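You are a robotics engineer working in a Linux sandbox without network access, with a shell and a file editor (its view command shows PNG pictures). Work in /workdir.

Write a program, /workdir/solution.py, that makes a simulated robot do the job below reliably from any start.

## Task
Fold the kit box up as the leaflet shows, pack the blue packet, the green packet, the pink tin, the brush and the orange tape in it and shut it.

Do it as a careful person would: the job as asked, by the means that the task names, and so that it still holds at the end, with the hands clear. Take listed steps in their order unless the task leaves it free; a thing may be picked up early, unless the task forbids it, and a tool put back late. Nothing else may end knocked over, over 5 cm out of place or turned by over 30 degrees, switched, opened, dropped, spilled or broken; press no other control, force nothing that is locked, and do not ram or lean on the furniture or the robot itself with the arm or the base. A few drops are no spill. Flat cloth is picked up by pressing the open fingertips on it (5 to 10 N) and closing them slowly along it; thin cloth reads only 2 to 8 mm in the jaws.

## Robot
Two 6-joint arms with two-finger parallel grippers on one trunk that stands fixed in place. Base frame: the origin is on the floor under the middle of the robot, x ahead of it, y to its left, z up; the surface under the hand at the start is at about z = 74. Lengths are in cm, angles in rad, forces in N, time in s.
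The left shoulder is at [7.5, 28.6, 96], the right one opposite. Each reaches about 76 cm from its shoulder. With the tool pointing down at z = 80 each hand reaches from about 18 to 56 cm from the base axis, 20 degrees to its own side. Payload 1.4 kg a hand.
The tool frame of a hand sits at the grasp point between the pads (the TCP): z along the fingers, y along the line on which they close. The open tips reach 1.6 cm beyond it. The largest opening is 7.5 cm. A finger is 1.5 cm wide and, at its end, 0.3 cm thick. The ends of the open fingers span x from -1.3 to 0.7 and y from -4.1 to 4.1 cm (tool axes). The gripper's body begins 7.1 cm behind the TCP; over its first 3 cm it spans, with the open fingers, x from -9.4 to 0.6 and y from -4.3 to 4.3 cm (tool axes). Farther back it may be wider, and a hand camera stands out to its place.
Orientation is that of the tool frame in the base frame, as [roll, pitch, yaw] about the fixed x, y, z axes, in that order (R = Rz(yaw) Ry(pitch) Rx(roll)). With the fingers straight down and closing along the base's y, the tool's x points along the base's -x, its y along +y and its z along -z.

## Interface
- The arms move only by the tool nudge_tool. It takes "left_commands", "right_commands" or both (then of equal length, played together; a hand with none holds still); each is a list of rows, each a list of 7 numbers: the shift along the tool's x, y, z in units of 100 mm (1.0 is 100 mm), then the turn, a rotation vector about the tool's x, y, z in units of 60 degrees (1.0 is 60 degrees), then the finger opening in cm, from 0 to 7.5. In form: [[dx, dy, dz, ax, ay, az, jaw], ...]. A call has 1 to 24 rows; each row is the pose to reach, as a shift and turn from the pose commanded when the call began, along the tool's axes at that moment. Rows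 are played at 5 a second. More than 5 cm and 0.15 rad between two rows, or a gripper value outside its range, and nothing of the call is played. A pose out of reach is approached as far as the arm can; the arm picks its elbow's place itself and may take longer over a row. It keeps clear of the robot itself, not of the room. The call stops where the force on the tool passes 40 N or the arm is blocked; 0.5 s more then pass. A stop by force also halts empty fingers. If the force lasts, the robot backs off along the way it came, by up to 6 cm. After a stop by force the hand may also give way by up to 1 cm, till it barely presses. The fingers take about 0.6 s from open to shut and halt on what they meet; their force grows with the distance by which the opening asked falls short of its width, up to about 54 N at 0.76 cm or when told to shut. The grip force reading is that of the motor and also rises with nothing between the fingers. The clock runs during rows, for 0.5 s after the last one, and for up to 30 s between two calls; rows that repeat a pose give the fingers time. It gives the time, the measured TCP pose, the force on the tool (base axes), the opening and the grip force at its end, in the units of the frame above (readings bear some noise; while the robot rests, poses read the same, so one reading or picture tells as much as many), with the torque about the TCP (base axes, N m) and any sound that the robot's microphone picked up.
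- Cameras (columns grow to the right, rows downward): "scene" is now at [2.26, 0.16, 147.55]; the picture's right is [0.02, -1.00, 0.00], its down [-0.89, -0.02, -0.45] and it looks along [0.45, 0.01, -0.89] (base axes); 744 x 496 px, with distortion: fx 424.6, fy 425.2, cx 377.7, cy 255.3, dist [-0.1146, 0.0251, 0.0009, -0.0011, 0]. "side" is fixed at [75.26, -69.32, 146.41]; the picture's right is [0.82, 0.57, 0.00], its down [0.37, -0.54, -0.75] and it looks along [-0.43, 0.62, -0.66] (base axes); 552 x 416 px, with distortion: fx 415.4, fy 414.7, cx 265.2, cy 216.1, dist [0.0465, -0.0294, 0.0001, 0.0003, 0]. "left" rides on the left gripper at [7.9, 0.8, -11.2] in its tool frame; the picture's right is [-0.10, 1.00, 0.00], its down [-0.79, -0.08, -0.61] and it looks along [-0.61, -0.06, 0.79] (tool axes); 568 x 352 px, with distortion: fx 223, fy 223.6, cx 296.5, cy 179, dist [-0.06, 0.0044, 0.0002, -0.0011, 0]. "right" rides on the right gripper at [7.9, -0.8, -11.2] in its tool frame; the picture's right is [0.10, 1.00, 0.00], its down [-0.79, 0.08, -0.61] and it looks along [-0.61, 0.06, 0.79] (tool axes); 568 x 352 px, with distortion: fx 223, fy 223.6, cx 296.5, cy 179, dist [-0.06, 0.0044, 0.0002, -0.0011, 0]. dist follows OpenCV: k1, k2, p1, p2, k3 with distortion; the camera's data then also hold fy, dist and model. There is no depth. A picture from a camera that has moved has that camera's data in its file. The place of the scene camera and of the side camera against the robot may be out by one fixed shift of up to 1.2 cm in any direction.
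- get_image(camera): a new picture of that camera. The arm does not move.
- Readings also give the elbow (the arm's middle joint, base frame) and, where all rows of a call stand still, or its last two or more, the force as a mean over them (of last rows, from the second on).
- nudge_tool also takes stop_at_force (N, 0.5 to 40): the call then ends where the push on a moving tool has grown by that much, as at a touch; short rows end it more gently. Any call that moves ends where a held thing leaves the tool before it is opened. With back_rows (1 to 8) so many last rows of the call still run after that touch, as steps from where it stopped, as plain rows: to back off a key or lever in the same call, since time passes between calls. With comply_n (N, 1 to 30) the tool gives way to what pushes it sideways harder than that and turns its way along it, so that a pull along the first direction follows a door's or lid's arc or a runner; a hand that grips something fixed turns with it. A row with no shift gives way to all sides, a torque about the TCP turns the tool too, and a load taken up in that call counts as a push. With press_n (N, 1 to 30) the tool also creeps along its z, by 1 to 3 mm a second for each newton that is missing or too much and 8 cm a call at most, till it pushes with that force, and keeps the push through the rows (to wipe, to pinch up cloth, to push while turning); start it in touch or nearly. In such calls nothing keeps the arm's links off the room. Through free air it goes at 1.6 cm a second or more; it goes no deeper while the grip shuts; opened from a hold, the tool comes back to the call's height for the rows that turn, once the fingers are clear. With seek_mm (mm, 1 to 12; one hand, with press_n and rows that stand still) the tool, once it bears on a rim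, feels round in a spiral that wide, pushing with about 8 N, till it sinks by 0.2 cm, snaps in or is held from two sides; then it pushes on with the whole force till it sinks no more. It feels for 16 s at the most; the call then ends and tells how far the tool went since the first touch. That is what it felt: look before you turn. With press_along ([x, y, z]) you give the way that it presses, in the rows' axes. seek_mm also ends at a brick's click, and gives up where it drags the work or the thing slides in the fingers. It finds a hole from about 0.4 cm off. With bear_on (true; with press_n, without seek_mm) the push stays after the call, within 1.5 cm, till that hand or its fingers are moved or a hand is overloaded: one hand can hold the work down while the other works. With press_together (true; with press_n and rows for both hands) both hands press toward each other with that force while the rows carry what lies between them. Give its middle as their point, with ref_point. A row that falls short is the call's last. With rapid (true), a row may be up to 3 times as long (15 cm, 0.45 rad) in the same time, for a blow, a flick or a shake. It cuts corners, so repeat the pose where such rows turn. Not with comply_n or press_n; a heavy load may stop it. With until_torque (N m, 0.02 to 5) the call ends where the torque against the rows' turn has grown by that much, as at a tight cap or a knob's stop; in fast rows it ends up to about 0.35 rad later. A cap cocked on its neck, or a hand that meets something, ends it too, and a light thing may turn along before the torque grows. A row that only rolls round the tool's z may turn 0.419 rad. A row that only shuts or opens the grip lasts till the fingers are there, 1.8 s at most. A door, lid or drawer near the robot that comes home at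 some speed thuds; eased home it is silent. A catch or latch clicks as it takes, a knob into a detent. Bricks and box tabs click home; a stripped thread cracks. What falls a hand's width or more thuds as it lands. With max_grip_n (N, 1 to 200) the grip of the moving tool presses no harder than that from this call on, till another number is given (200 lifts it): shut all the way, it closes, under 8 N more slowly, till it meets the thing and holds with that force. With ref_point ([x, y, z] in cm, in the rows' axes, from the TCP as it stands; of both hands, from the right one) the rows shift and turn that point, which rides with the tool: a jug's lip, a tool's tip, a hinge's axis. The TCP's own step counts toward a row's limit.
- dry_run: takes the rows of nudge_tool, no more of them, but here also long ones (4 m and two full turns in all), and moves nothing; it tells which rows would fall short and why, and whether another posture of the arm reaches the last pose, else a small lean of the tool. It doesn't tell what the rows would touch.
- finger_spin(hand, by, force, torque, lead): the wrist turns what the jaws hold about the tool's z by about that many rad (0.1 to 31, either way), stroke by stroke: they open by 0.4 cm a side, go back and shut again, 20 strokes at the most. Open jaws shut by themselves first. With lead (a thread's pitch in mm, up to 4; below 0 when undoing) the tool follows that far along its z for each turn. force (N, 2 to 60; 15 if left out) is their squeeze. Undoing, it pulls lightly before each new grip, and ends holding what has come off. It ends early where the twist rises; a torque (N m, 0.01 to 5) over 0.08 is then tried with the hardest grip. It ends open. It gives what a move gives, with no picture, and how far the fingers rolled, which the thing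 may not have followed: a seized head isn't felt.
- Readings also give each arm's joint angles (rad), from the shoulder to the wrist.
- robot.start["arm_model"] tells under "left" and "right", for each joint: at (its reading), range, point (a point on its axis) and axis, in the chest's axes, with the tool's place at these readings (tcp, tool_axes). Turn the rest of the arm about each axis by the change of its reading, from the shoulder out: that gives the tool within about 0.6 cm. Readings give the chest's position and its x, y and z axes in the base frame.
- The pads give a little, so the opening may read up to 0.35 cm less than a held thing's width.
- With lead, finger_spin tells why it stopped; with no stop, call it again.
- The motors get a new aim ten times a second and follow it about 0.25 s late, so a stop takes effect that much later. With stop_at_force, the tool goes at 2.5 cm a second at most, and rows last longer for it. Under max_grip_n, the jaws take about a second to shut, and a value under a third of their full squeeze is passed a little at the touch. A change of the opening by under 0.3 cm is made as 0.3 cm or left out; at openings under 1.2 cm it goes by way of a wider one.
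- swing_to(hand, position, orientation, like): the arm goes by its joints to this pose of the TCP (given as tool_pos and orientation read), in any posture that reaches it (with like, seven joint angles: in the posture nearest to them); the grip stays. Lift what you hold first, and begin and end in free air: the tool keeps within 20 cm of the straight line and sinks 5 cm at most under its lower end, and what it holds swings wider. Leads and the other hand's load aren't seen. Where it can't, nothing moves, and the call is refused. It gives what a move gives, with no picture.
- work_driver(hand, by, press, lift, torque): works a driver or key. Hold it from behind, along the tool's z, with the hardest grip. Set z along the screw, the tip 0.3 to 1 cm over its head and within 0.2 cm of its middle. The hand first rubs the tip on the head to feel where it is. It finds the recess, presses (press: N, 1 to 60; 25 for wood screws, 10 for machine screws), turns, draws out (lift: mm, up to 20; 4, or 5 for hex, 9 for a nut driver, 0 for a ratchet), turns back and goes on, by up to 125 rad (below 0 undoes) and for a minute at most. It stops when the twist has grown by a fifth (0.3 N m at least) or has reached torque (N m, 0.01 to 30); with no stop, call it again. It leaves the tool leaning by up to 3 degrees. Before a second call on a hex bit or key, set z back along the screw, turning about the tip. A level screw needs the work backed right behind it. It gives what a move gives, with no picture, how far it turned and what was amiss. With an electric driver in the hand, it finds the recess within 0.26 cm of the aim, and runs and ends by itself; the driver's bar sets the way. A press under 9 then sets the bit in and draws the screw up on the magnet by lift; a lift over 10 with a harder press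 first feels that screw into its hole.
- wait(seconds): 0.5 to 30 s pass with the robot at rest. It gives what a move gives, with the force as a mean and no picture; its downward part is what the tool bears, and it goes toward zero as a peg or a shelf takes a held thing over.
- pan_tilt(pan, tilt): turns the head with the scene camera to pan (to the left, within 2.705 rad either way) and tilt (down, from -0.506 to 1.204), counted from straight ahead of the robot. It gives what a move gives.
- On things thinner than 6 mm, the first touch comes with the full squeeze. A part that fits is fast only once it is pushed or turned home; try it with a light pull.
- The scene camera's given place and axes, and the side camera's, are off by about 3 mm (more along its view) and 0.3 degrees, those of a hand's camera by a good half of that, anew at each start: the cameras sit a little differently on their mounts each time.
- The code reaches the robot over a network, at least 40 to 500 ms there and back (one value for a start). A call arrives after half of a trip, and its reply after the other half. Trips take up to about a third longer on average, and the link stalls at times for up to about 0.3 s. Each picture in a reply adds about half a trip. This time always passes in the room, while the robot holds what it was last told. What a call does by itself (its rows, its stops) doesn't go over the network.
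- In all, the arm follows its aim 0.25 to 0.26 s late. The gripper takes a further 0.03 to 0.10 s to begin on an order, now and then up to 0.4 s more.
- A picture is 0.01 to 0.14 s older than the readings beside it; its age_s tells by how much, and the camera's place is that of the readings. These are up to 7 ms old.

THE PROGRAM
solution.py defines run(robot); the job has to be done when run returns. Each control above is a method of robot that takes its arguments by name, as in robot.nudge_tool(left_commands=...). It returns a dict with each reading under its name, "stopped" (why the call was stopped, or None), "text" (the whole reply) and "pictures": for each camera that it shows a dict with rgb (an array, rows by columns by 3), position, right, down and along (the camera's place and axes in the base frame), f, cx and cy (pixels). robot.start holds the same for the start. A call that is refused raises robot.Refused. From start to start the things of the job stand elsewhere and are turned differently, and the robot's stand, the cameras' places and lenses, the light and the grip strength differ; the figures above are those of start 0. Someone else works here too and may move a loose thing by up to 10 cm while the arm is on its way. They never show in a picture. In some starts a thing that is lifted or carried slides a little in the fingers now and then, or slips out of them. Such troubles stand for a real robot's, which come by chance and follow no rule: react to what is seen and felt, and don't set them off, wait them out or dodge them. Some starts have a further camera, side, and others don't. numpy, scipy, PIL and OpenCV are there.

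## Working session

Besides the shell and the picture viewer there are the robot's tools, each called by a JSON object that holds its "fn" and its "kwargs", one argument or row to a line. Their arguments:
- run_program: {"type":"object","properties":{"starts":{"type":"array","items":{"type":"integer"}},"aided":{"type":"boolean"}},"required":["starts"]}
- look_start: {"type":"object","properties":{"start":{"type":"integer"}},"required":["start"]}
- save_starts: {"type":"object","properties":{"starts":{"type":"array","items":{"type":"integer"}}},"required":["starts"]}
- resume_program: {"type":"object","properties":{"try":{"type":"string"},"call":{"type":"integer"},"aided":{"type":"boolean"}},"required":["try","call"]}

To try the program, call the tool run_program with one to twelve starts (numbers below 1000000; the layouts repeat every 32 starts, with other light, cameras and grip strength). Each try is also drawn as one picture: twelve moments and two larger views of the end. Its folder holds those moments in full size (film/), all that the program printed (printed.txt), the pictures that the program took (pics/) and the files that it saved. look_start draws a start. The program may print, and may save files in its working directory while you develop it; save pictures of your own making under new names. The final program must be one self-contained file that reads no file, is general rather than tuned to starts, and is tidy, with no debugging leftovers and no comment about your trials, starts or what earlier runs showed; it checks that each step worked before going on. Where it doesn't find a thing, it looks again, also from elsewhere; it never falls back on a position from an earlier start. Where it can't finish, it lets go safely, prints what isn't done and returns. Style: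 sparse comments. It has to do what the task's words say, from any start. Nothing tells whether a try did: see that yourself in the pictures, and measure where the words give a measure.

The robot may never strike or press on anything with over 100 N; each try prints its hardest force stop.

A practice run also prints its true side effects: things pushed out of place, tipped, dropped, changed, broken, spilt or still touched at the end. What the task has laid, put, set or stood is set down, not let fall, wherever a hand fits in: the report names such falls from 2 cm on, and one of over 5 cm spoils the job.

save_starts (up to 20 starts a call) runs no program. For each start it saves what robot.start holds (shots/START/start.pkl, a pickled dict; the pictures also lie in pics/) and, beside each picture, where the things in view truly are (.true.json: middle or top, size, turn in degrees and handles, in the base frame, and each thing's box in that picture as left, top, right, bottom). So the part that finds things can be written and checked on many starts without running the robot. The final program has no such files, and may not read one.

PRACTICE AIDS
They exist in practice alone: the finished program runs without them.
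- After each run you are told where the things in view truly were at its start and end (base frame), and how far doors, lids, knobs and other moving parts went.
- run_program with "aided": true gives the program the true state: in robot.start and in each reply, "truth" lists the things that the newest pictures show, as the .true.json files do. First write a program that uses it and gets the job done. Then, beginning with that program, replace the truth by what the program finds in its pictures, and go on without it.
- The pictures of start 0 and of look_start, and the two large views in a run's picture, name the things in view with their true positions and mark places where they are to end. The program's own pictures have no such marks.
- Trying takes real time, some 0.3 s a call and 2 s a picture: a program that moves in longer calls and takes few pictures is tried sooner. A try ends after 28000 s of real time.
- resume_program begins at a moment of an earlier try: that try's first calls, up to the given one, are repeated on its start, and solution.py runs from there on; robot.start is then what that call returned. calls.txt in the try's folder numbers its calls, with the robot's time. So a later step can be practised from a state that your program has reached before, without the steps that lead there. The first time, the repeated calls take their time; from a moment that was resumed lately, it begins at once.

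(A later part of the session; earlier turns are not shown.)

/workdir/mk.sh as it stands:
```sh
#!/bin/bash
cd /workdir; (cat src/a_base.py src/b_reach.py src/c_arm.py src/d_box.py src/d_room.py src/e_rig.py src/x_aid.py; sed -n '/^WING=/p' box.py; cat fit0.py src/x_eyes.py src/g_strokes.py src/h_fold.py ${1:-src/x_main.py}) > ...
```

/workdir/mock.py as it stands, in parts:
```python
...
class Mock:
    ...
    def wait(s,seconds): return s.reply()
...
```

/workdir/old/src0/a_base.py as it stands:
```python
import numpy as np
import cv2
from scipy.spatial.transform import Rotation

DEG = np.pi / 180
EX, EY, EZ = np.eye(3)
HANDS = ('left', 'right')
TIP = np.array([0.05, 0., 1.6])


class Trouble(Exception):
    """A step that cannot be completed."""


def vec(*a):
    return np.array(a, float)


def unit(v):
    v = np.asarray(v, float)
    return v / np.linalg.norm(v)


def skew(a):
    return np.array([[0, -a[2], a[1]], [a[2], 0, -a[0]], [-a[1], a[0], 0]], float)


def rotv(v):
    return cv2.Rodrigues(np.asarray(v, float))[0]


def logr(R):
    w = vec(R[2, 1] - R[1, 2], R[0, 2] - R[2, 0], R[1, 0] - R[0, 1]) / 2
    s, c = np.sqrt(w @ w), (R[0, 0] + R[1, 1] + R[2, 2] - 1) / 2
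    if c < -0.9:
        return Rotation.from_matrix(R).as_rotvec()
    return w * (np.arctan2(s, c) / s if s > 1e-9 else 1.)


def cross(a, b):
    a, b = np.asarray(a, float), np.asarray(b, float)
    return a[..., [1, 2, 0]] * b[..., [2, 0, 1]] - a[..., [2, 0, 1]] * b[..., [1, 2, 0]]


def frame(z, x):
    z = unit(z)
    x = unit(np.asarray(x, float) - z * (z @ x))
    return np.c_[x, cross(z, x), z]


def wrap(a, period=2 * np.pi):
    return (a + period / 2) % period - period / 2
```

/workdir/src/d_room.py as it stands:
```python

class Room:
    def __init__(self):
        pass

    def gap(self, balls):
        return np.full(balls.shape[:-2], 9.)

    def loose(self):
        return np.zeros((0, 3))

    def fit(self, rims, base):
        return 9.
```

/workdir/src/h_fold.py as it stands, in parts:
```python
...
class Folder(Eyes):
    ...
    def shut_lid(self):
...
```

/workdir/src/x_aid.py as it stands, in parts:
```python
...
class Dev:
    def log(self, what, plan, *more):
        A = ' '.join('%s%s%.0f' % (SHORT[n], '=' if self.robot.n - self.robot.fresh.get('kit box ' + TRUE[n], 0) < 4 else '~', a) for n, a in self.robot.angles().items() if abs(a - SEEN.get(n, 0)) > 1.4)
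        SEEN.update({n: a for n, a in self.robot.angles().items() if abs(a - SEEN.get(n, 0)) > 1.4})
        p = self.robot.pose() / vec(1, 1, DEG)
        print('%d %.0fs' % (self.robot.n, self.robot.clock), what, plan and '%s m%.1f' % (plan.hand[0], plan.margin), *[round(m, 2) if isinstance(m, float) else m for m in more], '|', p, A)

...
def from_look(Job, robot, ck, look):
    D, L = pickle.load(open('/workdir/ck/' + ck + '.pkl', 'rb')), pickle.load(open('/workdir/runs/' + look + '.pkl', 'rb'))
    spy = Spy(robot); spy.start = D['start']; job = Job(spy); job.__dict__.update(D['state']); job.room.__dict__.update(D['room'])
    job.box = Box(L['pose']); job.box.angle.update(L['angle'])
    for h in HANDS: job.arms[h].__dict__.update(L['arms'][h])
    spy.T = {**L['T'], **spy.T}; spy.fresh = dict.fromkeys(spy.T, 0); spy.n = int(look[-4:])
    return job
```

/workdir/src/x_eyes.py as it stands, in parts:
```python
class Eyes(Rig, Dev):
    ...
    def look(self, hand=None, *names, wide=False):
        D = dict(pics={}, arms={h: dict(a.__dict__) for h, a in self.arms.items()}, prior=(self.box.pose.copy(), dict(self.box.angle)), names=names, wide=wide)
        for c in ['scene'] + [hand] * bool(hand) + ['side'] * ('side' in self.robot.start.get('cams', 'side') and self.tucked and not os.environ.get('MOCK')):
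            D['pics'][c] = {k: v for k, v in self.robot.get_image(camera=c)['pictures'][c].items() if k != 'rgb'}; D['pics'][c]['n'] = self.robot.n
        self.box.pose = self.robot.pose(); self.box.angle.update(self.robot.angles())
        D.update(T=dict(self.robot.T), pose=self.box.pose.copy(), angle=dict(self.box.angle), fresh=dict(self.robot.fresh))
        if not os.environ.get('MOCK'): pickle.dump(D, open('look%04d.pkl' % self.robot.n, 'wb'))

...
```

```bash
cd /workdir; ls runs/053_start27/*.pkl | head -8; cat > /tmp/probe.py <<'EOF'

def run(robot):
    job = from_look(Folder, robot, '051_start27_flat2', '053_start27/look0685')
    job.shut_lid()
    job.robot.wait(seconds=5); job.look('right'); job.log('end', None)
EOF
./mk.sh /tmp/probe.py
```

```text
runs/053_start27/look0662.pkl
runs/053_start27/look0668.pkl
runs/053_start27/look0673.pkl
runs/053_start27/look0678.pkl
runs/053_start27/look0685.pkl
runs/053_start27/look0691.pkl
runs/053_start27/look0698.pkl
runs/053_start27/look0704.pkl
```

{"fn": "resume_program", "kwargs": {
  "try": "053_start27",
  "call": 685,
  "aided": true
}}

```text
start 27: the program crashed; ended at 1241 s after 77 calls; force stops 1, the hardest at 40 N; side effects: wj kit front is still touched; wj kit inner is still touched; picture: runs/057_start27/film.png
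truly, at the start (base frame, cm): kit box middle [44.3, -5.6, 74.1], turned 5.0 degrees; blue packet middle [36.0, -42.2, 74.9], turned -77.0 degrees; kit box inside top [44.3, -5.4, 74.3], turned 5.0 degrees; green packet middle [52.5, -47.4, 74.9], turned 61.0 degrees; pink tin middle [57.8, -34.0, 74.8], turned 19.0 degrees; brush middle [42.0, 37.0, 74.9], turned -46.0 degrees; orange tape middle [62.8, 32.6, 74.9], turned -150.0 degrees; kit box lid flap middle [41.6, 28.0, 74.1], turned to 0.0 degrees (shut 90.0, open 0.0); kit box left lid wing middle [30.8, 16.7, 74.1], turned to 0.0 degrees (shut 90.0, open 0.0); kit box lid middle [42.5, 17.3, 74.1], turned to 0.0 degrees (shut 90.0, open 0.0); kit box left front ear middle [32.6, -18.3, 74.1], turned to -0.0 degrees (shut 90.0, open 0.0); kit box inner wall middle [45.7, -23.0, 74.1], turned to -0.0 degrees (shut 90.0, open 0.0); kit box right lid wing middle [54.1, 18.6, 74.1], turned to 0.0 degrees (shut 90.0, open 0.0); kit box wall top middle [45.4, -20.1, 74.1], turned to -0.0 degrees (shut 90.0, open 0.0); kit box left back ear middle [30.7, 5.1, 74.1], turned to 0.0 degrees (shut 90.0, open 0.0)
truly, at the end (base frame, cm): kit box middle [37.9, -2.7, 74.2], turned 8.0 degrees; blue packet middle [36.0, -42.2, 74.9], turned -77.0 degrees; kit box inside top [37.9, -2.6, 74.3], turned 8.0 degrees; green packet middle [52.5, -47.4, 74.9], turned 61.0 degrees; pink tin middle [57.8, -34.0, 74.8], turned 19.0 degrees; brush middle [42.0, 37.0, 74.9], turned -46.0 degrees; orange tape middle [62.8, 32.6, 74.9], turned -150.0 degrees; kit box wall top middle [39.2, -11.4, 79.3], turned to 78.7 degrees (shut 90.0, open 0.0); kit box inner wall middle [39.2, -11.1, 76.9], turned to 101.7 degrees (shut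 90.0, open 0.0); kit box front wall middle [39.3, -11.8, 76.7], turned to 90.4 degrees (shut 90.0, open 0.0); kit box lid flap middle [33.3, 28.4, 76.3], turned to 92.5 degrees (shut 90.0, open 0.0); kit box right side middle [47.9, -1.3, 76.7], turned to 91.5 degrees (shut 90.0, open 0.0); kit box left side middle [27.9, -4.2, 76.7], turned to 89.7 degrees (shut 90.0, open 0.0); kit box lid middle [34.6, 19.9, 74.2], turned to -0.0 degrees (shut 90.0, open 0.0); kit box right lid wing middle [44.0, 21.7, 76.1], turned to 92.5 degrees (shut 90.0, open 0.0); kit box left lid wing middle [25.0, 18.9, 76.2], turned to 92.1 degrees (shut 90.0, open 0.0)
truly, parts that move: kit box lid flap turns from 90 (shut) to 0 (open) degrees: 0 at the start, 0 to 92.6 on the way, 92.5 at the end; kit box left lid wing turns from 90 (shut) to 0 (open) degrees: 0 at the start, 0 to 92.2 on the way, 92.1 at the end; kit box lid turns from 90 (shut) to 0 (open) degrees: 0 at the start, 0 to 0 on the way, -0 at the end; kit box left front ear turns from 90 (shut) to 0 (open) degrees: -0 at the start, -0 to 89.6 on the way, 89.6 at the end; kit box inner wall turns from 90 (shut) to 0 (open) degrees: -0 at the start, -0 to 101.8 on the way, 101.7 at the end; kit box right lid wing turns from 90 (shut) to 0 (open) degrees: 0 at the start, 0 to 92.5 on the way, 92.5 at the end; kit box wall top turns from 90 (shut) to 0 (open) degrees: -0 at the start, -0 to 79.4 on the way, 78.7 at the end; kit box left back ear turns from 90 (shut) to 0 (open) degrees: 0 at the start, 0 to 83.1 on the way, 83 at the end
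703 1193s prise l m2.2 [29.8  8.4] | [37.9 -2.7  9. ] fro=90 top=79 inn=102 fla=92 s+=92 fe+~90 be+~83 w+=92 s-=90 fe-~90 be-~83 w-=92
707 1196s prise l m2.2 [22.9 17.6] | [37.9 -2.7  9. ] 
711 1199s prise l m2.2 [12.2 21.2] | [37.9 -2.7  9. ] 
715 1203s prised l m2.2 | [37.9 -2.7  8. ] 
724 1209s prise l m2.2 [29.8  8.5] | [37.9 -2.7  8. ] 
728 1212s prise l m2.2 [22.9 17.6] | [37.9 -2.7  8. ] 
732 1215s prise l m2.2 [12.4 21. ] | [37.9 -2.7  8. ] 
736 1219s prised l m2.2 | [37.9 -2.7  8. ] 
745 1225s prise l m2.2 [29.6  8.4] | [37.9 -2.7  8. ] 
749 1228s prise l m2.2 [22.9 17.5] | [37.9 -2.7  8. ] 
753 1231s prise l m2.2 [12.2 21.1] | [37.9 -2.7  8. ] 
757 1235s prised l m2.2 | [37.9 -2.7  8. ] 
    762 stops so far: 1, the hardest at 40 N / stopped in row 8 (left hand): the force on the tool passed its limit at 40 N (the readings are from after the stop); the commanded pose is now the measured one
Traceback (most recent call last):
  File "solution.py", line 1423, in run
    job.shut_lid()
    ~~~~~~~~~~~~^^
  File "solution.py", line 1408, in shut_lid
    self.move(push.arm, keys[:3])
    ~~~~~~~~~^^^^^^^^^^^^^^^^^^^^
  File "solution.py", line 515, in move
    self.play(arm, arm.commands(track), jaws, **options)
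    ~~~~~~~~~^^^^^^^^^^^^^^^^^^^^^^^^^^^^^^^^^^^^^^^^^^^
  File "solution.py", line 500, in play
    raise Trouble(f"the {arm.name} arm stopped: {reply['stopped'] or 'out of reach'}")
<run_path>.Trouble: the left arm stopped: stopped in row 8 (left hand): the force on the tool passed its limit at 40 N (the readings are from after the stop); the commanded pose is now the measured one
```

```bash
cd /workdir; wc -l src/*.py; cat mk.sh; ls runs | tail -5
```

```text
   84 src/a_base.py
  134 src/b_reach.py
  126 src/c_arm.py
   91 src/d_box.py
   14 src/d_room.py
  201 src/e_rig.py
  270 src/g_strokes.py
  327 src/h_fold.py
   77 src/x_aid.py
   39 src/x_eyes.py
   26 src/x_main.py
 1389 total
#!/bin/bash
cd /workdir; (cat src/a_base.py src/b_reach.py src/c_arm.py src/d_box.py src/d_room.py src/e_rig.py src/x_aid.py; sed -n '/^WING=/p' box.py; cat fit0.py src/x_eyes.py src/g_strokes.py src/h_fold.py ${1:-src/x_main.py}) > solution.py
053_start27
054_start27
055_start27
056_start27
057_start27
```

```bash
cd /workdir; cat src/a_base.py src/b_reach.py src/c_arm.py
```

```text
import numpy as np
import cv2
from scipy.spatial.transform import Rotation

DEG = np.pi / 180
EX, EY, EZ = np.eye(3)
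HANDS = ('left', 'right')
OTHER = dict(left='right', right='left')
TABLE = 74.
TIP = np.array([0.05, 0., 1.6])


class Trouble(Exception):
    """A step that did not work."""


def vec(*a):
    return np.array(a, float)


def norm(v):
    return np.linalg.norm(v, axis=-1)


def unit(v):
    v = np.asarray(v, float)
    return v / norm(v)[..., None]


def dot(a, b):
    return (a * b).sum(-1)


def cross(a, b):
    a, b = np.asarray(a, float), np.asarray(b, float)
    return a[..., [1, 2, 0]] * b[..., [2, 0, 1]] - a[..., [2, 0, 1]] * b[..., [1, 2, 0]]


def along(amount, direction):
    return np.asarray(amount, float)[..., None] * direction


def turned(R, v):
    return (R @ np.asarray(v, float)[..., None])[..., 0]


def skew(a):
    return cross(np.eye(3), np.asarray(a, float)[..., None, :])


def spin(axis, angle):
    K, a = skew(axis), np.asarray(angle, float)[..., None, None]
    return np.eye(3) + np.sin(a) * K + (1 - np.cos(a)) * (K @ K)


def rotv(v):
    v = np.asarray(v, float)
    if v.ndim == 1:
        return cv2.Rodrigues(v)[0]
    return spin(v / (norm(v)[..., None] + 1e-12), norm(v))


def logr(R):
    w = vec(R[2, 1] - R[1, 2], R[0, 2] - R[2, 0], R[1, 0] - R[0, 1]) / 2
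    s, c = np.sqrt(w @ w), (R[0, 0] + R[1, 1] + R[2, 2] - 1) / 2
    if c < -0.9:
        return Rotation.from_matrix(R).as_rotvec()
    return w * (np.arctan2(s, c) / s if s > 1e-9 else 1.)


def frame(z, x):
    z, x = np.broadcast_arrays(unit(z), np.asarray(x, float))
    x = unit(x - along(dot(z, x), z))
    return np.stack([x, cross(z, x), z], -1)


def wrap(a, period=2 * np.pi):
    return (a + period / 2) % period - period / 2


def grid(*values):
    """Every combination of the values, one flat array for each."""
    return [a.ravel() for a in np.meshgrid(*[np.asarray(v, float) for v in values], indexing='ij')]


# ---------------------------------------------------------------- reach and clearance

LOW, HIGH = vec(-2.58, -1.54, .3, -1.54, .03, -2.06), vec(3.02, 2.06, 3.05, 1.54, 3.11, 2.06)
# x, y, z, radius, share of the jaw's opening in y
BALLS = np.array([[-4.4, 0, -12, 3.2, 0], [7.9, 0, -11.2, 2.2, 0], [3, 0, -12, 1, 0], [-4.4, 0, -16.7, 3.6, 0]] +
                 [[x, y * s, z, r, k * s] for s in (1, -1) for x, y, z, r, k in
                  ((-1.2, 2.6, -8.6, 2.5, 0), (-7.6, 2.6, -8.6, 2.5, 0), (-1.3, .8, -2.8, 1.9, .5),
                   (-1.2, 1.3, -5.8, 2, .5), (-5.2, 1.3, -5.8, 2, .5))])
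RADII = np.r_[BALLS[:, 3], 4.2, 4.5, 4, 4]
HULL = np.array([[7.9, 0, -11.2, 2.8, 0], [-4.4, 0, -16.7, 4, 0]] +
                [[x, y * s, z, r, k * s] for s in (1, -1) for x, y, z, r, k in
                 ((-9.4, 4.3, -7.1, 1, 0), (.6, 4.3, -7.1, 0, 0), (-8, 2.8, -5.8, .5, .5), (.7, 2.8, -5.8, 0, .5))])


def pitched(out, angle):
    return along(np.sin(angle), out) + along(np.cos(angle), EZ)


def on_hand(table, tip, R, jaw):
    local = table[:, :3] - TIP + along(np.asarray(jaw)[..., None] * table[:, 4], EY)
    return tip[..., None, :] + local @ np.swapaxes(R, -1, -2)


def posture(side, tip, R):
    """Nominal joint angles, spare reach (cm) and points on the forearm for arrays of fingertip poses."""
    z, x = R[..., 2], R[..., 0]
    w = tip - 4.41 * x - 18.25 * z
    turn = np.arctan2(w[..., 1] - 30 * side, w[..., 0] - 6)
    out = along(np.cos(turn), EX) + along(np.sin(turn), EY)
    n = cross(EZ, out)
    pitch = np.arctan2(dot(z, out), z[..., 2]) % (2 * np.pi)
    link = pitched(out, pitch)
    wrist, shoulder = w - 7.39 * link, vec(6, 30 * side, 96) + 2 * out
    a, b = dot(wrist - shoulder, out), wrist[..., 2] - 96
    d = np.hypot(a, b)
    bend = np.arccos(np.clip((d * d - 26.4 ** 2 - 25.22 ** 2) / (2 * 26.4 * 25.22), -1, 1))
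    lift = np.arctan2(a, b) - np.arctan2(25.22 * np.sin(bend), 26.4 + 25.22 * np.cos(bend))
    inward = cross(n, link)
    q = np.stack([-side * turn, lift, bend + .242, pitch - lift - bend - .242,
                  np.pi / 2 + side * np.arcsin(np.clip(dot(z, n), -1, 1)),
                  -side * np.arctan2(dot(cross(inward, x), z), dot(inward, x))], -1)
    spare = np.minimum(51.3 - d, 20 * np.minimum(q - LOW, HIGH - q).min(-1))
    elbow = shoulder + 26.4 * pitched(out, lift)
    return q, spare, np.stack([w - 5 * inward] + [wrist + (elbow - wrist) * t for t in (0, .25, .5, 1)], -2)


def tip_pose(side, q):
    """The inverse of posture."""
    turn, lift, bend, pitch, yaw, roll = np.moveaxis(q, -1, 0)
    out = along(np.cos(turn), EX) + along(-side * np.sin(turn), EY)
    n, link = cross(EZ, out), pitched(out, lift + bend + pitch)
    z = along(np.sin(yaw), link) - along(side * np.cos(yaw), n)
    x = turned(spin(z, -side * roll), cross(n, link))
    w = vec(6, 30 * side, 96) + 2 * out + 26.4 * pitched(out, lift) + 25.22 * pitched(out, lift + bend - .242) + 7.39 * link
    return w + 4.41 * x + 18.25 * z, frame(z, x)


def covering(tip, R, jaw, forearm):
    return np.concatenate([on_hand(BALLS, tip, R, jaw), forearm[..., :4, :]], -2)


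def plate_gap(balls):
    return (np.hypot(np.maximum(balls[..., 0] - 16, 0), np.maximum(balls[..., 2] - 90, 0)) - RADII).min(-1) - 1


def arm_gap(balls, others):
    """Gap between arrays of covered arms and one list of covered arms."""
    others, radii = others.reshape(-1, 3), np.resize(RADII, others.size // 3)
    square = dot(balls, balls)[..., None] + dot(others, others) - 2 * balls @ others.T
    return ((np.sqrt(np.maximum(square, 0)) - radii).min(-1) - RADII).min(-1)


def floor_gap(tip, R, jaw):
    return (on_hand(HULL, tip, R, jaw)[..., 2] - HULL[:, 3]).min(-1) - TABLE


def hand_gap(tip, R, jaw, points):
    """A lower bound of the distance from the hand to the nearest of the points."""
    x, y, z = np.moveaxis((points - tip[..., None, :]) @ R, -1, 0)
    y, back = abs(y), -z
    wide = y - np.asarray(jaw)[..., None] / 2
    finger = np.maximum.reduce([x - .65, (-x - .65 - back) * .71, -x - 8, -wide, (wide - .3 - .34 * back) * .95, z, back - 8.7])
    body = np.maximum.reduce([x - .6, -x - 9.4, y - 4.3, 8.7 - back, back - 22])
    camera = np.maximum.reduce([x - 10.2, -x, y - 2.8, 10.4 - back, back - 15.5])
    return np.minimum(np.minimum(finger, body), camera).min(-1, initial=99.)


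def strained(tip, R, force):
    """Roughly the pose to command so that the fingertips push with that force; and the wrist's twist."""
    lever = R @ vec(4.41, 0, 21.1)
    twist = cross(lever, force) / 900
    return tip + cross(twist, lever) + .2 * force, rotv(twist) @ R, norm(twist)


def leanings(limit, step=10, rolls=24):
    """Tool orientations that point down within so many degrees."""
    a, b, roll = grid(*[np.arange(-limit, limit + 1, step)] * 2, np.arange(rolls) * 2 * np.pi / rolls)
    return (rotv((along(a, EX) + along(b, EY)) * DEG) @ spin(EZ, roll) @ frame(-EZ, -EX))[np.hypot(a, b) <= limit + 3]


def key(tip, R, jaw=0., force=(0, 0, 0), moment=(0, 0, 0)):
    """A waypoint: fingertip pose, opening and the push that the hand is to exert there."""
    return [np.asarray(v, float) for v in (tip, R, jaw, force, moment)]


class Stroke:
    """Alternative runs of waypoints, as arrays over (alternative, waypoint)."""

    def __init__(self, keys, cost=0., end=0., **traits):
        shapes = ((3,), (3, 3), (), (3,), (3,))
        n = np.broadcast_shapes((1,), *[v.shape[:v.ndim - len(s)] for k in keys for v, s in zip(k, shapes)])
        self.tip, self.R, self.jaw, self.force, self.moment = (
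            np.stack([np.broadcast_to(k[i], n + s) for k in keys], 1) for i, s in enumerate(shapes))
        self.cost, self.end, self.index = np.zeros(n) + cost, np.zeros(n) + end, np.arange(n[0])
        self.__dict__.update(traits)

    def only(self, chosen):
        new = Stroke.__new__(Stroke)
        new.__dict__ = {name: v[chosen] for name, v in self.__dict__.items()}
        return new

    def moved(self, R, t):
        new = self.only(slice(None))
        new.tip, new.R, new.force, new.moment = self.tip @ R.T + t, R @ self.R, self.force @ R.T, self.moment @ R.T
        return new

    def keys(self, i=0):
        return [key(*k) for k in zip(self.tip[i], self.R[i], self.jaw[i], self.force[i], self.moment[i])]

    def balls(self, side):
        poses = (self.tip, self.R), strained(self.tip, self.R, self.force)[:2]
        return np.concatenate([covering(tip, R, self.jaw, posture(side, tip, R)[2]) for tip, R in poses], 1)


# ---------------------------------------------------------------- arms

JOINTS = [0, 1, 3, 4, 5, 6]
STIFF = vec(80, 80, 80, 10, 10, 10)                      # N m / rad
DRAG, LOAD_DRAG = vec(.42, .42, .36, .11, .115, .115), 0.15
FLEX = vec(.04, .04, .03, .42, .35, .35) * DEG           # rad / N m, beyond the encoders
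PLAY = vec(.16, .07, .02, .03, .08, .06) * DEG


class Arm:
    """Kinematics of one arm and a model of its soft joints."""

    def __init__(self, name, start):
        m, chest = start['arm_model'][name], np.array(start['chest position'])
        self.name, self.side = name, 1 if name == 'left' else -1
        self.q0 = np.array(m['at'])[JOINTS]
        self.lo, self.hi = np.array(m['range'])[JOINTS].T
        self.points = np.array(m['point'])[JOINTS] + chest
        self.axes = np.array([unit(m['axis'][j]) for j in JOINTS])
        self.gens = [(skew(a), skew(a) @ skew(a)) for a in self.axes]
        self.p0 = np.array(m['tcp']) + chest
        self.R0 = Rotation.from_matrix(np.array(m['tool_axes']).T).as_matrix()
        self.offset = np.zeros(6)
        self.read(start)
        self.cmd = self.q.copy()
        self.aim = self.fk(self.q)[:2]
        self.jaw = self.width
        self.rub = np.zeros(6)
        self.force = np.zeros(6)
        self.goal = None
        self.way = self.q.copy()
        self.lost = False

    def fk(self, q):
        R, t = np.eye(3), np.zeros(3)
        P, A = np.empty((6, 3)), np.empty((6, 3))
        d = q - self.q0
        s, c = np.sin(d), 1 - np.cos(d)
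        for i, (K, KK) in enumerate(self.gens):
            P[i], A[i] = R @ self.points[i] + t, R @ self.axes[i]
            R = R + R @ (s[i] * K + c[i] * KK)
            t = P[i] - R @ self.points[i]
        return R @ self.p0 + t, R @ self.R0, P, A

    def ik(self, p, R, q, steps=40):
        """Joint angles for a TCP pose, and what is left of the error in cm."""
        q = np.array(q, float)
        for _ in range(steps):
            pc, Rc, P, A = self.fk(q)
            e = np.concatenate([p - pc, 20 * logr(R @ Rc.T)])
            if e @ e < 1e-5:
                break
            J = np.vstack([cross(A, pc - P).T, 20 * A.T])
            d = np.linalg.solve(J.T @ J + np.eye(6) * min(4., .05 + e @ e), J.T @ e)
            new = np.clip(q + d * min(1., .5 / max(abs(d).max(), 1e-9)), self.lo, self.hi)
            if abs(new - q).max() < 1e-5:
                break
            q = new
        return q, float(np.sqrt(e @ e))

    def read(self, reply):
        p = np.array(reply[self.name + '_tool_pos'])
        R = Rotation.from_euler('xyz', reply[self.name + '_orientation']).as_matrix()
        self.q = self.ik(p, R, np.array(reply[self.name + '_joint angles'])[JOINTS])[0]
        self.width, self.squeeze = reply[self.name + '_grip_width'], reply[self.name + '_finger_force']

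    def planned(self):
        p, R = self.fk(self.way)[:2]
        return p + R @ TIP, R

    def balls(self):
        poses = self.planned(), (self.aim[0] + self.aim[1] @ TIP, self.aim[1])
        return np.array([covering(tip, R, self.jaw, posture(self.side, tip, R)[2]) for tip, R in poses])

    def lose_track(self):
        self.cmd, self.aim, self.goal = self.q.copy(), self.fk(self.q)[:2], None
        self.force = np.zeros(6)
        self.way, self.lost = self.true_q(), True

    def torques(self, q, force):
        """Joint torques of the arm's weight and of a push by the tool."""
        p, R, P, A = self.fk(q)
        mass = vec(0, 1.2, 1., .45, .35, .6) * 9.8
        at = np.array([P[0], (P[1] + P[2]) / 2, (P[2] + P[3]) / 2, P[4], P[5], p + R @ vec(-4, 0, -8)])
        moment = np.cumsum((mass[:, None] * at)[::-1], 0)[::-1] - np.cumsum(mass[::-1])[::-1, None] * P
        weight = (cross(moment, -EZ) * A).sum(1) / 100
        return weight, (cross(A, p + R @ TIP - P) @ force[:3] + A @ force[3:]) / 100

    def hidden(self, q, force, rub):
        """True joint angles minus read ones."""
        weight, push = self.torques(q, force)
        return self.offset + FLEX * (weight - push) - PLAY * rub

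    def true_q(self):
        return self.q + self.hidden(self.q, self.force, self.rub)

    def pose(self):
        p, R = self.fk(self.true_q())[:2]
        return p + R @ TIP, R

    def lag(self):
        """Joint torques that the motors exert beyond the arm's weight."""
        return (self.cmd - self.q) * STIFF

    def felt(self):
        """The push of the tool, as the joints' deflection shows it."""
        p, R, P, A = self.fk(self.q)
        weight, push = self.torques(self.q, self.force)
        drag = DRAG + LOAD_DRAG * abs(push - weight)
        J = cross(A, p + R @ TIP - P) / 100 / drag[:, None]
        return np.linalg.lstsq(J, self.lag() / drag - self.rub, rcond=None)[0]

    def commands(self, track):
        """Motor aims for a list of (true joint angles, push): deflection and friction are added in."""
        out, last, rub = [], self.q if self.goal is None else self.goal, self.rub
        for theta, force in track:
            weight, push = self.torques(theta, force)
            q = theta - self.offset - FLEX * (weight - push)
            rub = np.clip(rub + (q - last) / (0.12 * DEG), -1, 1)
            last = q
            drag = DRAG + LOAD_DRAG * abs(push - weight)
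            out.append(np.clip(q + PLAY * rub + (push + rub * drag) / STIFF, self.lo + .004, self.hi - .004))
        self.rub, self.goal, self.force, self.way = rub, last, np.array(track[-1][1], float), track[-1][0]
        return out
```

```bash
cd /workdir; cat src/d_box.py src/d_room.py src/e_rig.py
```

```text
# ---------------------------------------------------------------- the box

# Box frame: u across, v from the front wall toward the lid, z up from the table.
CARD = .3


def sprung(angle):
    """Where a crease comes to rest after it was folded so far."""
    return .6 * (angle - 20)


def both_sides(half):
    return half + [(-u, v) for u, v in half[::-1]]


def panel_table():
    """name: parent, middle of the crease, outward direction, outline; all as the blank lies flat."""
    table = {
        'base': (None, (0, 0), (0, 1), both_sides([(10.15, -9.15), (10.15, 9.15)])),
        'front': ('base', (0, -9.15), (0, -1), both_sides([(10.2, -14.2), (10.2, -9.15)])),
        'top': ('front', (0, -14.2), (0, -1), both_sides([(9.85, -14.9), (9.85, -14.2)])),
        'inner': ('top', (0, -14.9), (0, -1), both_sides([(9.55, -19.82), (9.85, -14.9)])),
        'back': ('base', (0, 9.15), (0, 1), both_sides([(10.2, 9.15), (10.2, 14.2)])),
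        'lid': ('back', (0, 14.2), (0, 1), both_sides([(9.7, 14.2), (9.7, 31.55)])),
        'flap': ('lid', (0, 31.55), (0, 1), both_sides([(9.4, 31.55), (8.15, 35.92)]))}
    ear = [(10.5, 8.8), (15.05, 8.8), (15.05, 12.8), (13.9, 14.7), (10.5, 14.7)]
    wing = [(9.7, 15.), (11.6, 16.05), (13.1, 18.), (14.05, 19.6), (14.05, 29.5), (9.7, 31.05)]
    for s, tag in ((1, '+'), (-1, '-')):
        def mirrored(points, t=1):
            return [(s * u, t * v) for u, v in points][::s * t]
        table['side' + tag] = 'base', (10.15 * s, 0), (s, 0), mirrored([(10.15, -8.8), (15.2, -8.8), (15.2, 8.8), (10.15, 8.8)])
        table['front ear' + tag] = 'side' + tag, (12.8 * s, -8.8), (0, -1), mirrored(ear, -1)
        table['back ear' + tag] = 'side' + tag, (12.8 * s, 8.8), (0, 1), mirrored(ear)
        table['wing' + tag] = 'lid', (9.7 * s, 24.5), (s, 0), mirrored(wing)
    return table


class Panel:
    def __init__(self, parent, crease, out, outline):
        self.parent, self.crease, self.out = parent, vec(*crease, CARD / 2), vec(*out, 0)
        self.axis = cross(self.out, EZ)
        self.corners = np.array([(u, v, CARD / 2) for u, v in outline])
        self.length = ((self.corners - self.crease) @ self.out).max()
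        self.rim = np.vstack([np.linspace(a, b, int(norm(b - a) / 1.2) + 1, endpoint=False)
                              for a, b in zip(self.corners, np.roll(self.corners, -1, 0))])


PANELS = {name: Panel(*row) for name, row in panel_table().items()}


def panel_frames(angle):
    """For each panel the motion (R, t) that takes it from lying flat to its place in the box frame."""
    frames = {'base': (np.eye(3), np.zeros(3))}
    for name, panel in PANELS.items():
        if panel.parent:
            Q, (R, t) = rotv(panel.axis * angle[name] * DEG), frames[panel.parent]
            frames[name] = R @ Q, t + R @ (panel.crease - Q @ panel.crease)
    return frames


def placement(pose):
    return rotv(EZ * pose[2]), vec(pose[0], pose[1], TABLE)


def family(name):
    return [name] + [n for child, panel in PANELS.items() if panel.parent == name for n in family(child)]


class Box:
    def __init__(self, pose):
        self.pose = np.array(pose, float)
        self.angle = dict.fromkeys(PANELS, 0.)

    def rims(self, skip=(), **angles):
        """Points on the panels' outlines, in the box frame."""
        frames = panel_frames({**self.angle, **angles})
        return np.vstack([PANELS[n].rim[:0 if n in skip else None] @ R.T + t for n, (R, t) in frames.items()])

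    def raised(self, skip=(), **angles):
        points = self.rims(skip, **angles)
        return points[points[:, 2] > 1.2]

    def world(self, points, pose=None):
        R, t = placement(self.pose if pose is None else pose)
        return points @ R.T + t

    def local(self, points):
        R, t = placement(self.pose)
        return (points - t) @ R


class Room:
    def __init__(self):
        pass

    def gap(self, balls):
        return np.full(balls.shape[:-2], 9.)

    def loose(self):
        return np.zeros((0, 3))

    def fit(self, rims, base):
        return 9.


# ---------------------------------------------------------------- moving

def badness(margins):
    return np.exp(-margins.clip(-20)).sum(1) + 25 * (margins.min(1) < 0)


class Plan:
    """The alternative of a stroke that a hand is to play."""

    def __init__(self, arm, stroke, i, score, margin):
        self.arm, self.hand, self.stroke = arm, arm.name, stroke.only([i])
        self.keys, self.index, self.score, self.margin = stroke.keys(i), stroke.index[i], score, margin

    def balls(self):
        return self.stroke.balls(self.arm.side)[0]


class Rig:
    """Both arms: playing waypoints, choosing among strokes and travelling clear of things."""

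    def __init__(self, robot):
        self.robot = robot
        self.arms = {hand: Arm(hand, robot.start) for hand in HANDS}
        self.room, self.box = Room(), None
        self.random = np.random.default_rng(0)
        self.heard, self.last, self.failures = '', None, []

    def note(self, reply):
        for arm in self.arms.values():
            arm.read(reply)
        self.heard += reply['text']
        return reply

    def play(self, arm, aims, jaws, hold=1, **options):
        rows = []
        for aim, last, jaw in zip(aims, [arm.cmd] + aims, jaws):
            (p0, R0), (p1, R1) = arm.fk(last)[:2], arm.fk(aim)[:2]
            n = int(max(norm(p1 - p0) / 4.5, norm(logr(R0.T @ R1)) / .135)) + 1
            rows += [(last + (aim - last) * i / n, float(np.clip(jaw, 0, 7.5))) for i in range(1, n + 1)]
        rows += rows[-1:] * hold
        for i in range(0, len(rows), 24):
            (p0, R0), commands = arm.aim, []
            for arm.cmd, arm.jaw in rows[i:i + 24]:
                p, R = arm.aim = arm.fk(arm.cmd)[:2]
                commands.append([*(R0.T @ (p - p0) / 10), *(logr(R0.T @ R) / (60 * DEG)), arm.jaw])
            reply = self.note(self.robot.nudge_tool(**{arm.name + '_commands': commands}, **options))
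            if reply['stopped'] or 'out of reach' in reply['text'] and not arm.lost:
                for each in self.arms.values():
                    each.lose_track()
                raise Trouble(f"the {arm.name} arm stopped: {reply['stopped'] or 'out of reach'}")

    def move(self, arm, keys, step=2., **options):
        """Go through waypoints in straight lines."""
        theta, (p0, R0), push0, jaw0 = arm.way, arm.planned(), arm.force, arm.jaw
        track, jaws = [], []
        for p, R, jaw, force, moment in keys:
            push, turn = np.r_[force, moment], logr(R0.T @ R)
            n = int(max(norm(p - p0) / step, norm(turn) / min(.11, step * .06), norm(force - push0[:3]) / 4)) + 1
            for t in np.arange(1, n + 1) / n:
                Rt = R0 @ rotv(turn * t)
                theta = arm.ik(p0 + (p - p0) * t - Rt @ TIP, Rt, theta)[0]
                track.append((theta, push0 + (push - push0) * t))
                jaws.append(jaw0 + (jaw - jaw0) * t if jaw > 0 else 0.)
            p0, R0, push0, jaw0 = p, R, push, jaw
        self.play(arm, arm.commands(track), jaws, **options)

    def grip(self, arm, jaw, force=200, hold=2):
        self.play(arm, [arm.cmd], [jaw], hold=hold, max_grip_n=force)
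        return arm.width

    def obstacles(self, skip=(), pose=None, **angles):
        points = [self.box.world(self.box.raised(skip, **angles), pose)] if self.box else []
        return np.vstack(points + [self.room.loose()])

    def shunned(self, hand, stroke):
        """What it costs each alternative to resemble one that has failed."""
        return sum(4 * np.exp(-norm(stroke.tip[:, 0] - f.keys[0][0]) / 4 - norm(norm(stroke.R[:, 0] - f.keys[0][1])) / .4)
                   for f in self.failures if f.hand == hand)

    def choose(self, stroke, points=None, others=None, hands=HANDS, paired=False):
        """The best alternative of a stroke, by its margins to the arm's limits and to things."""
        best = None
        for hand in hands:
            arm, s = self.arms[hand], stroke
            tip, R, twist = strained(s.tip, s.R, s.force)
            q, spare = posture(arm.side, s.tip, s.R)[:2]
            jump = abs(np.diff(q, axis=1)).max((1, 2), initial=0)
            M = np.c_[np.minimum(spare, posture(arm.side, tip, R)[1]).min(1) - 1, (.22 - twist.max(1)) * 40, (1.3 - jump) * 6,
                      2 * floor_gap(s.tip, s.R, s.jaw).min(1)]
            cost = s.cost + self.shunned(hand, s)
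            rank = badness(M) + cost
            order = np.argsort(rank)
            for first in range(0, len(order), 250):
                keep = order[first:first + 250]
                if best and rank[keep[0]] > min(best.score, 30):
                    break
                part = s.only(keep)
                balls = part.balls(arm.side)
                planned = balls[:, :s.tip.shape[1]]
                margins = [M[keep], 2 * plate_gap(balls).min(1) - .4, self.room.gap(planned).min(1),
                           planned[..., -4:, 2].min((1, 2)) - TABLE - 5]
                if points is not None:
                    margins.append(2 * hand_gap(part.tip, part.R, part.jaw, points).min(1))
                if paired:
                    margins.append(np.min([arm_gap(balls[:, k], other) for k, other in enumerate(others[:s.tip.shape[1]])], 0) - 2.5)
                elif others is not None:
                    margins.append(arm_gap(balls, others).min(1) - 3)
                margins = np.column_stack(margins)
                score = badness(margins) + cost[keep]
                i = score.argmin()
                if best is None or score[i] < best.score:
                    best = Plan(arm, part, i, score[i], margins[i].min())
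                    best.margins = margins[i]
        return best

    def clearances(self, arm, q, jaw, points, carried):
        tip, R = tip_pose(arm.side, q)
        forearm = posture(arm.side, tip, R)[2]
        balls = covering(tip, R, jaw, forearm)
        low = np.minimum(floor_gap(tip, R, jaw), tip[..., 2] - abs(R[..., 2, 1]) * jaw / 2 - TABLE)
        gaps = [plate_gap(balls) + 1, self.room.gap(balls), arm_gap(balls, self.arms[OTHER[arm.name]].balls()) - 2,
                low - 1 - carried, hand_gap(tip - carried * EZ, R, jaw, points), hand_gap(tip, R, jaw, points),
                np.maximum(norm(forearm[..., :2] - vec(2, 0)) - 12, 10 - forearm[..., 0]).min(-1)]
        return np.stack(gaps, -1)

    def travel(self, arm, goal, carried=0., speed=.13):
        """Go by the joints to a waypoint, round whatever is in the way."""
        tip, R, jaw = goal[:3]
        start, end = arm.way, arm.ik(tip - R @ TIP, R, posture(arm.side, tip, R)[0])[0]
        wide, points = max(jaw, arm.width), self.obstacles()
        ends = self.clearances(arm, np.array([start, end]), wide, points, carried)

        def samples(route):
            legs = [np.linspace(a, b, int(abs(b - a).max() / speed) + 2)[1:] for a, b in zip(route, route[1:])]
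            return np.vstack(legs)

        def lifted(q, by):
            return q - by * vec(0, 1, 0, -.5, 0, 0)

        best = None
        for attempt in range(120):
            if attempt < 4:
                by = .12 * attempt
                route = [start, lifted(start, by), lifted(end, by), end] if by else [start, end]
            else:
                noise = self.random.normal(size=(2, 6)) * vec(.2, .2, .2, .3, .3, .3) * min(2., attempt / 30)
                share = self.random.uniform(0, .4, 2)
                vias = np.array([start + (end - start) * share[0], end + (start - end) * share[1]])
                route = [start, *np.clip(lifted(vias, self.random.uniform(0, .45)) + noise, LOW + .1, HIGH - .1), end]
            q = samples(route)
            need = np.minimum.reduce([np.full((len(q), 1), 2.) + 0 * ends[0]] +
                                     [e - .2 + 3 * abs(q - at).max(1)[:, None] for e, at in zip(ends, (start, end))])
            slack = (self.clearances(arm, q, wide, points, carried) - need).min()
            if best is None or slack > best[0]:
                best = slack, q
            if slack > 0:
                break
        if best[0] < -1.2:
            raise Trouble(f'no free way for the {arm.name} arm')
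        self.play(arm, arm.commands([(q, np.zeros(6)) for q in best[1]]), [jaw] * len(best[1]))

    def park(self, arm, others=None):
        """Draw an arm back, clear of where the other one is and is going."""
        turn, reach = grid((-10, 5, 20, 35, 50), (21, 26))
        out = along(np.cos(turn * DEG), EX) + along(arm.side * np.sin(turn * DEG), EY)
        stroke = Stroke([key(vec(6, 30 * arm.side, 97) + along(reach, out), frame(.2 * out - EZ, -out), arm.jaw)],
                        cost=abs(turn - 35) / 50 + reach / 100)
        there = self.arms[OTHER[arm.name]].balls()
        plan = self.choose(stroke, others=there if others is None else np.vstack([there, others]), hands=[arm.name])
        if norm(arm.planned()[0] - plan.keys[0][0]) > 1:
            self.travel(arm, plan.keys[0])

    def begin(self, plan):
        self.park(self.arms[OTHER[plan.hand]], plan.balls())
        self.last = plan
        self.travel(plan.arm, plan.keys[0])

    def withdraw(self, arm, jaw=None):
        """Let go, back away from the work and take up the thread after a stop."""
        for attempt in range(3):
            try:
                tip, R = arm.pose()
                jaw = min(7.5, 2 * arm.width + 2.5) if jaw is None else jaw
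                if tip[2] < TABLE + 20:
                    self.move(arm, [key(tip, R, arm.jaw)])
                    self.grip(arm, jaw)
                    back, up, inward = grid((0, 2, 4.5), (0, 3, 6), (0, 3, 6))
                    away = tip - along(back, R[:, 2])
                    end = away + along(up, EZ) + along(inward, unit((vec(6, 30 * arm.side, 0) - tip) * vec(1, 1, 0)))
                    stroke = Stroke([key(away, R, jaw), key(end, R, jaw)], cost=9 - back - .7 * up + .2 * inward)
                    self.move(arm, self.choose(stroke, hands=[arm.name]).keys)
                if arm.lost:
                    q, (p, R) = arm.q.copy(), arm.fk(arm.q)[:2]
                    self.note(self.robot.swing_to(hand=arm.name, position=list(p), like=list(np.insert(q, 2, 0)),
                                                  orientation=list(Rotation.from_matrix(R).as_euler('xyz'))))
                    arm.cmd, arm.aim, arm.goal, arm.lost = q, (p, R), None, False
                return
            except (Trouble, self.robot.Refused):
                continue
```

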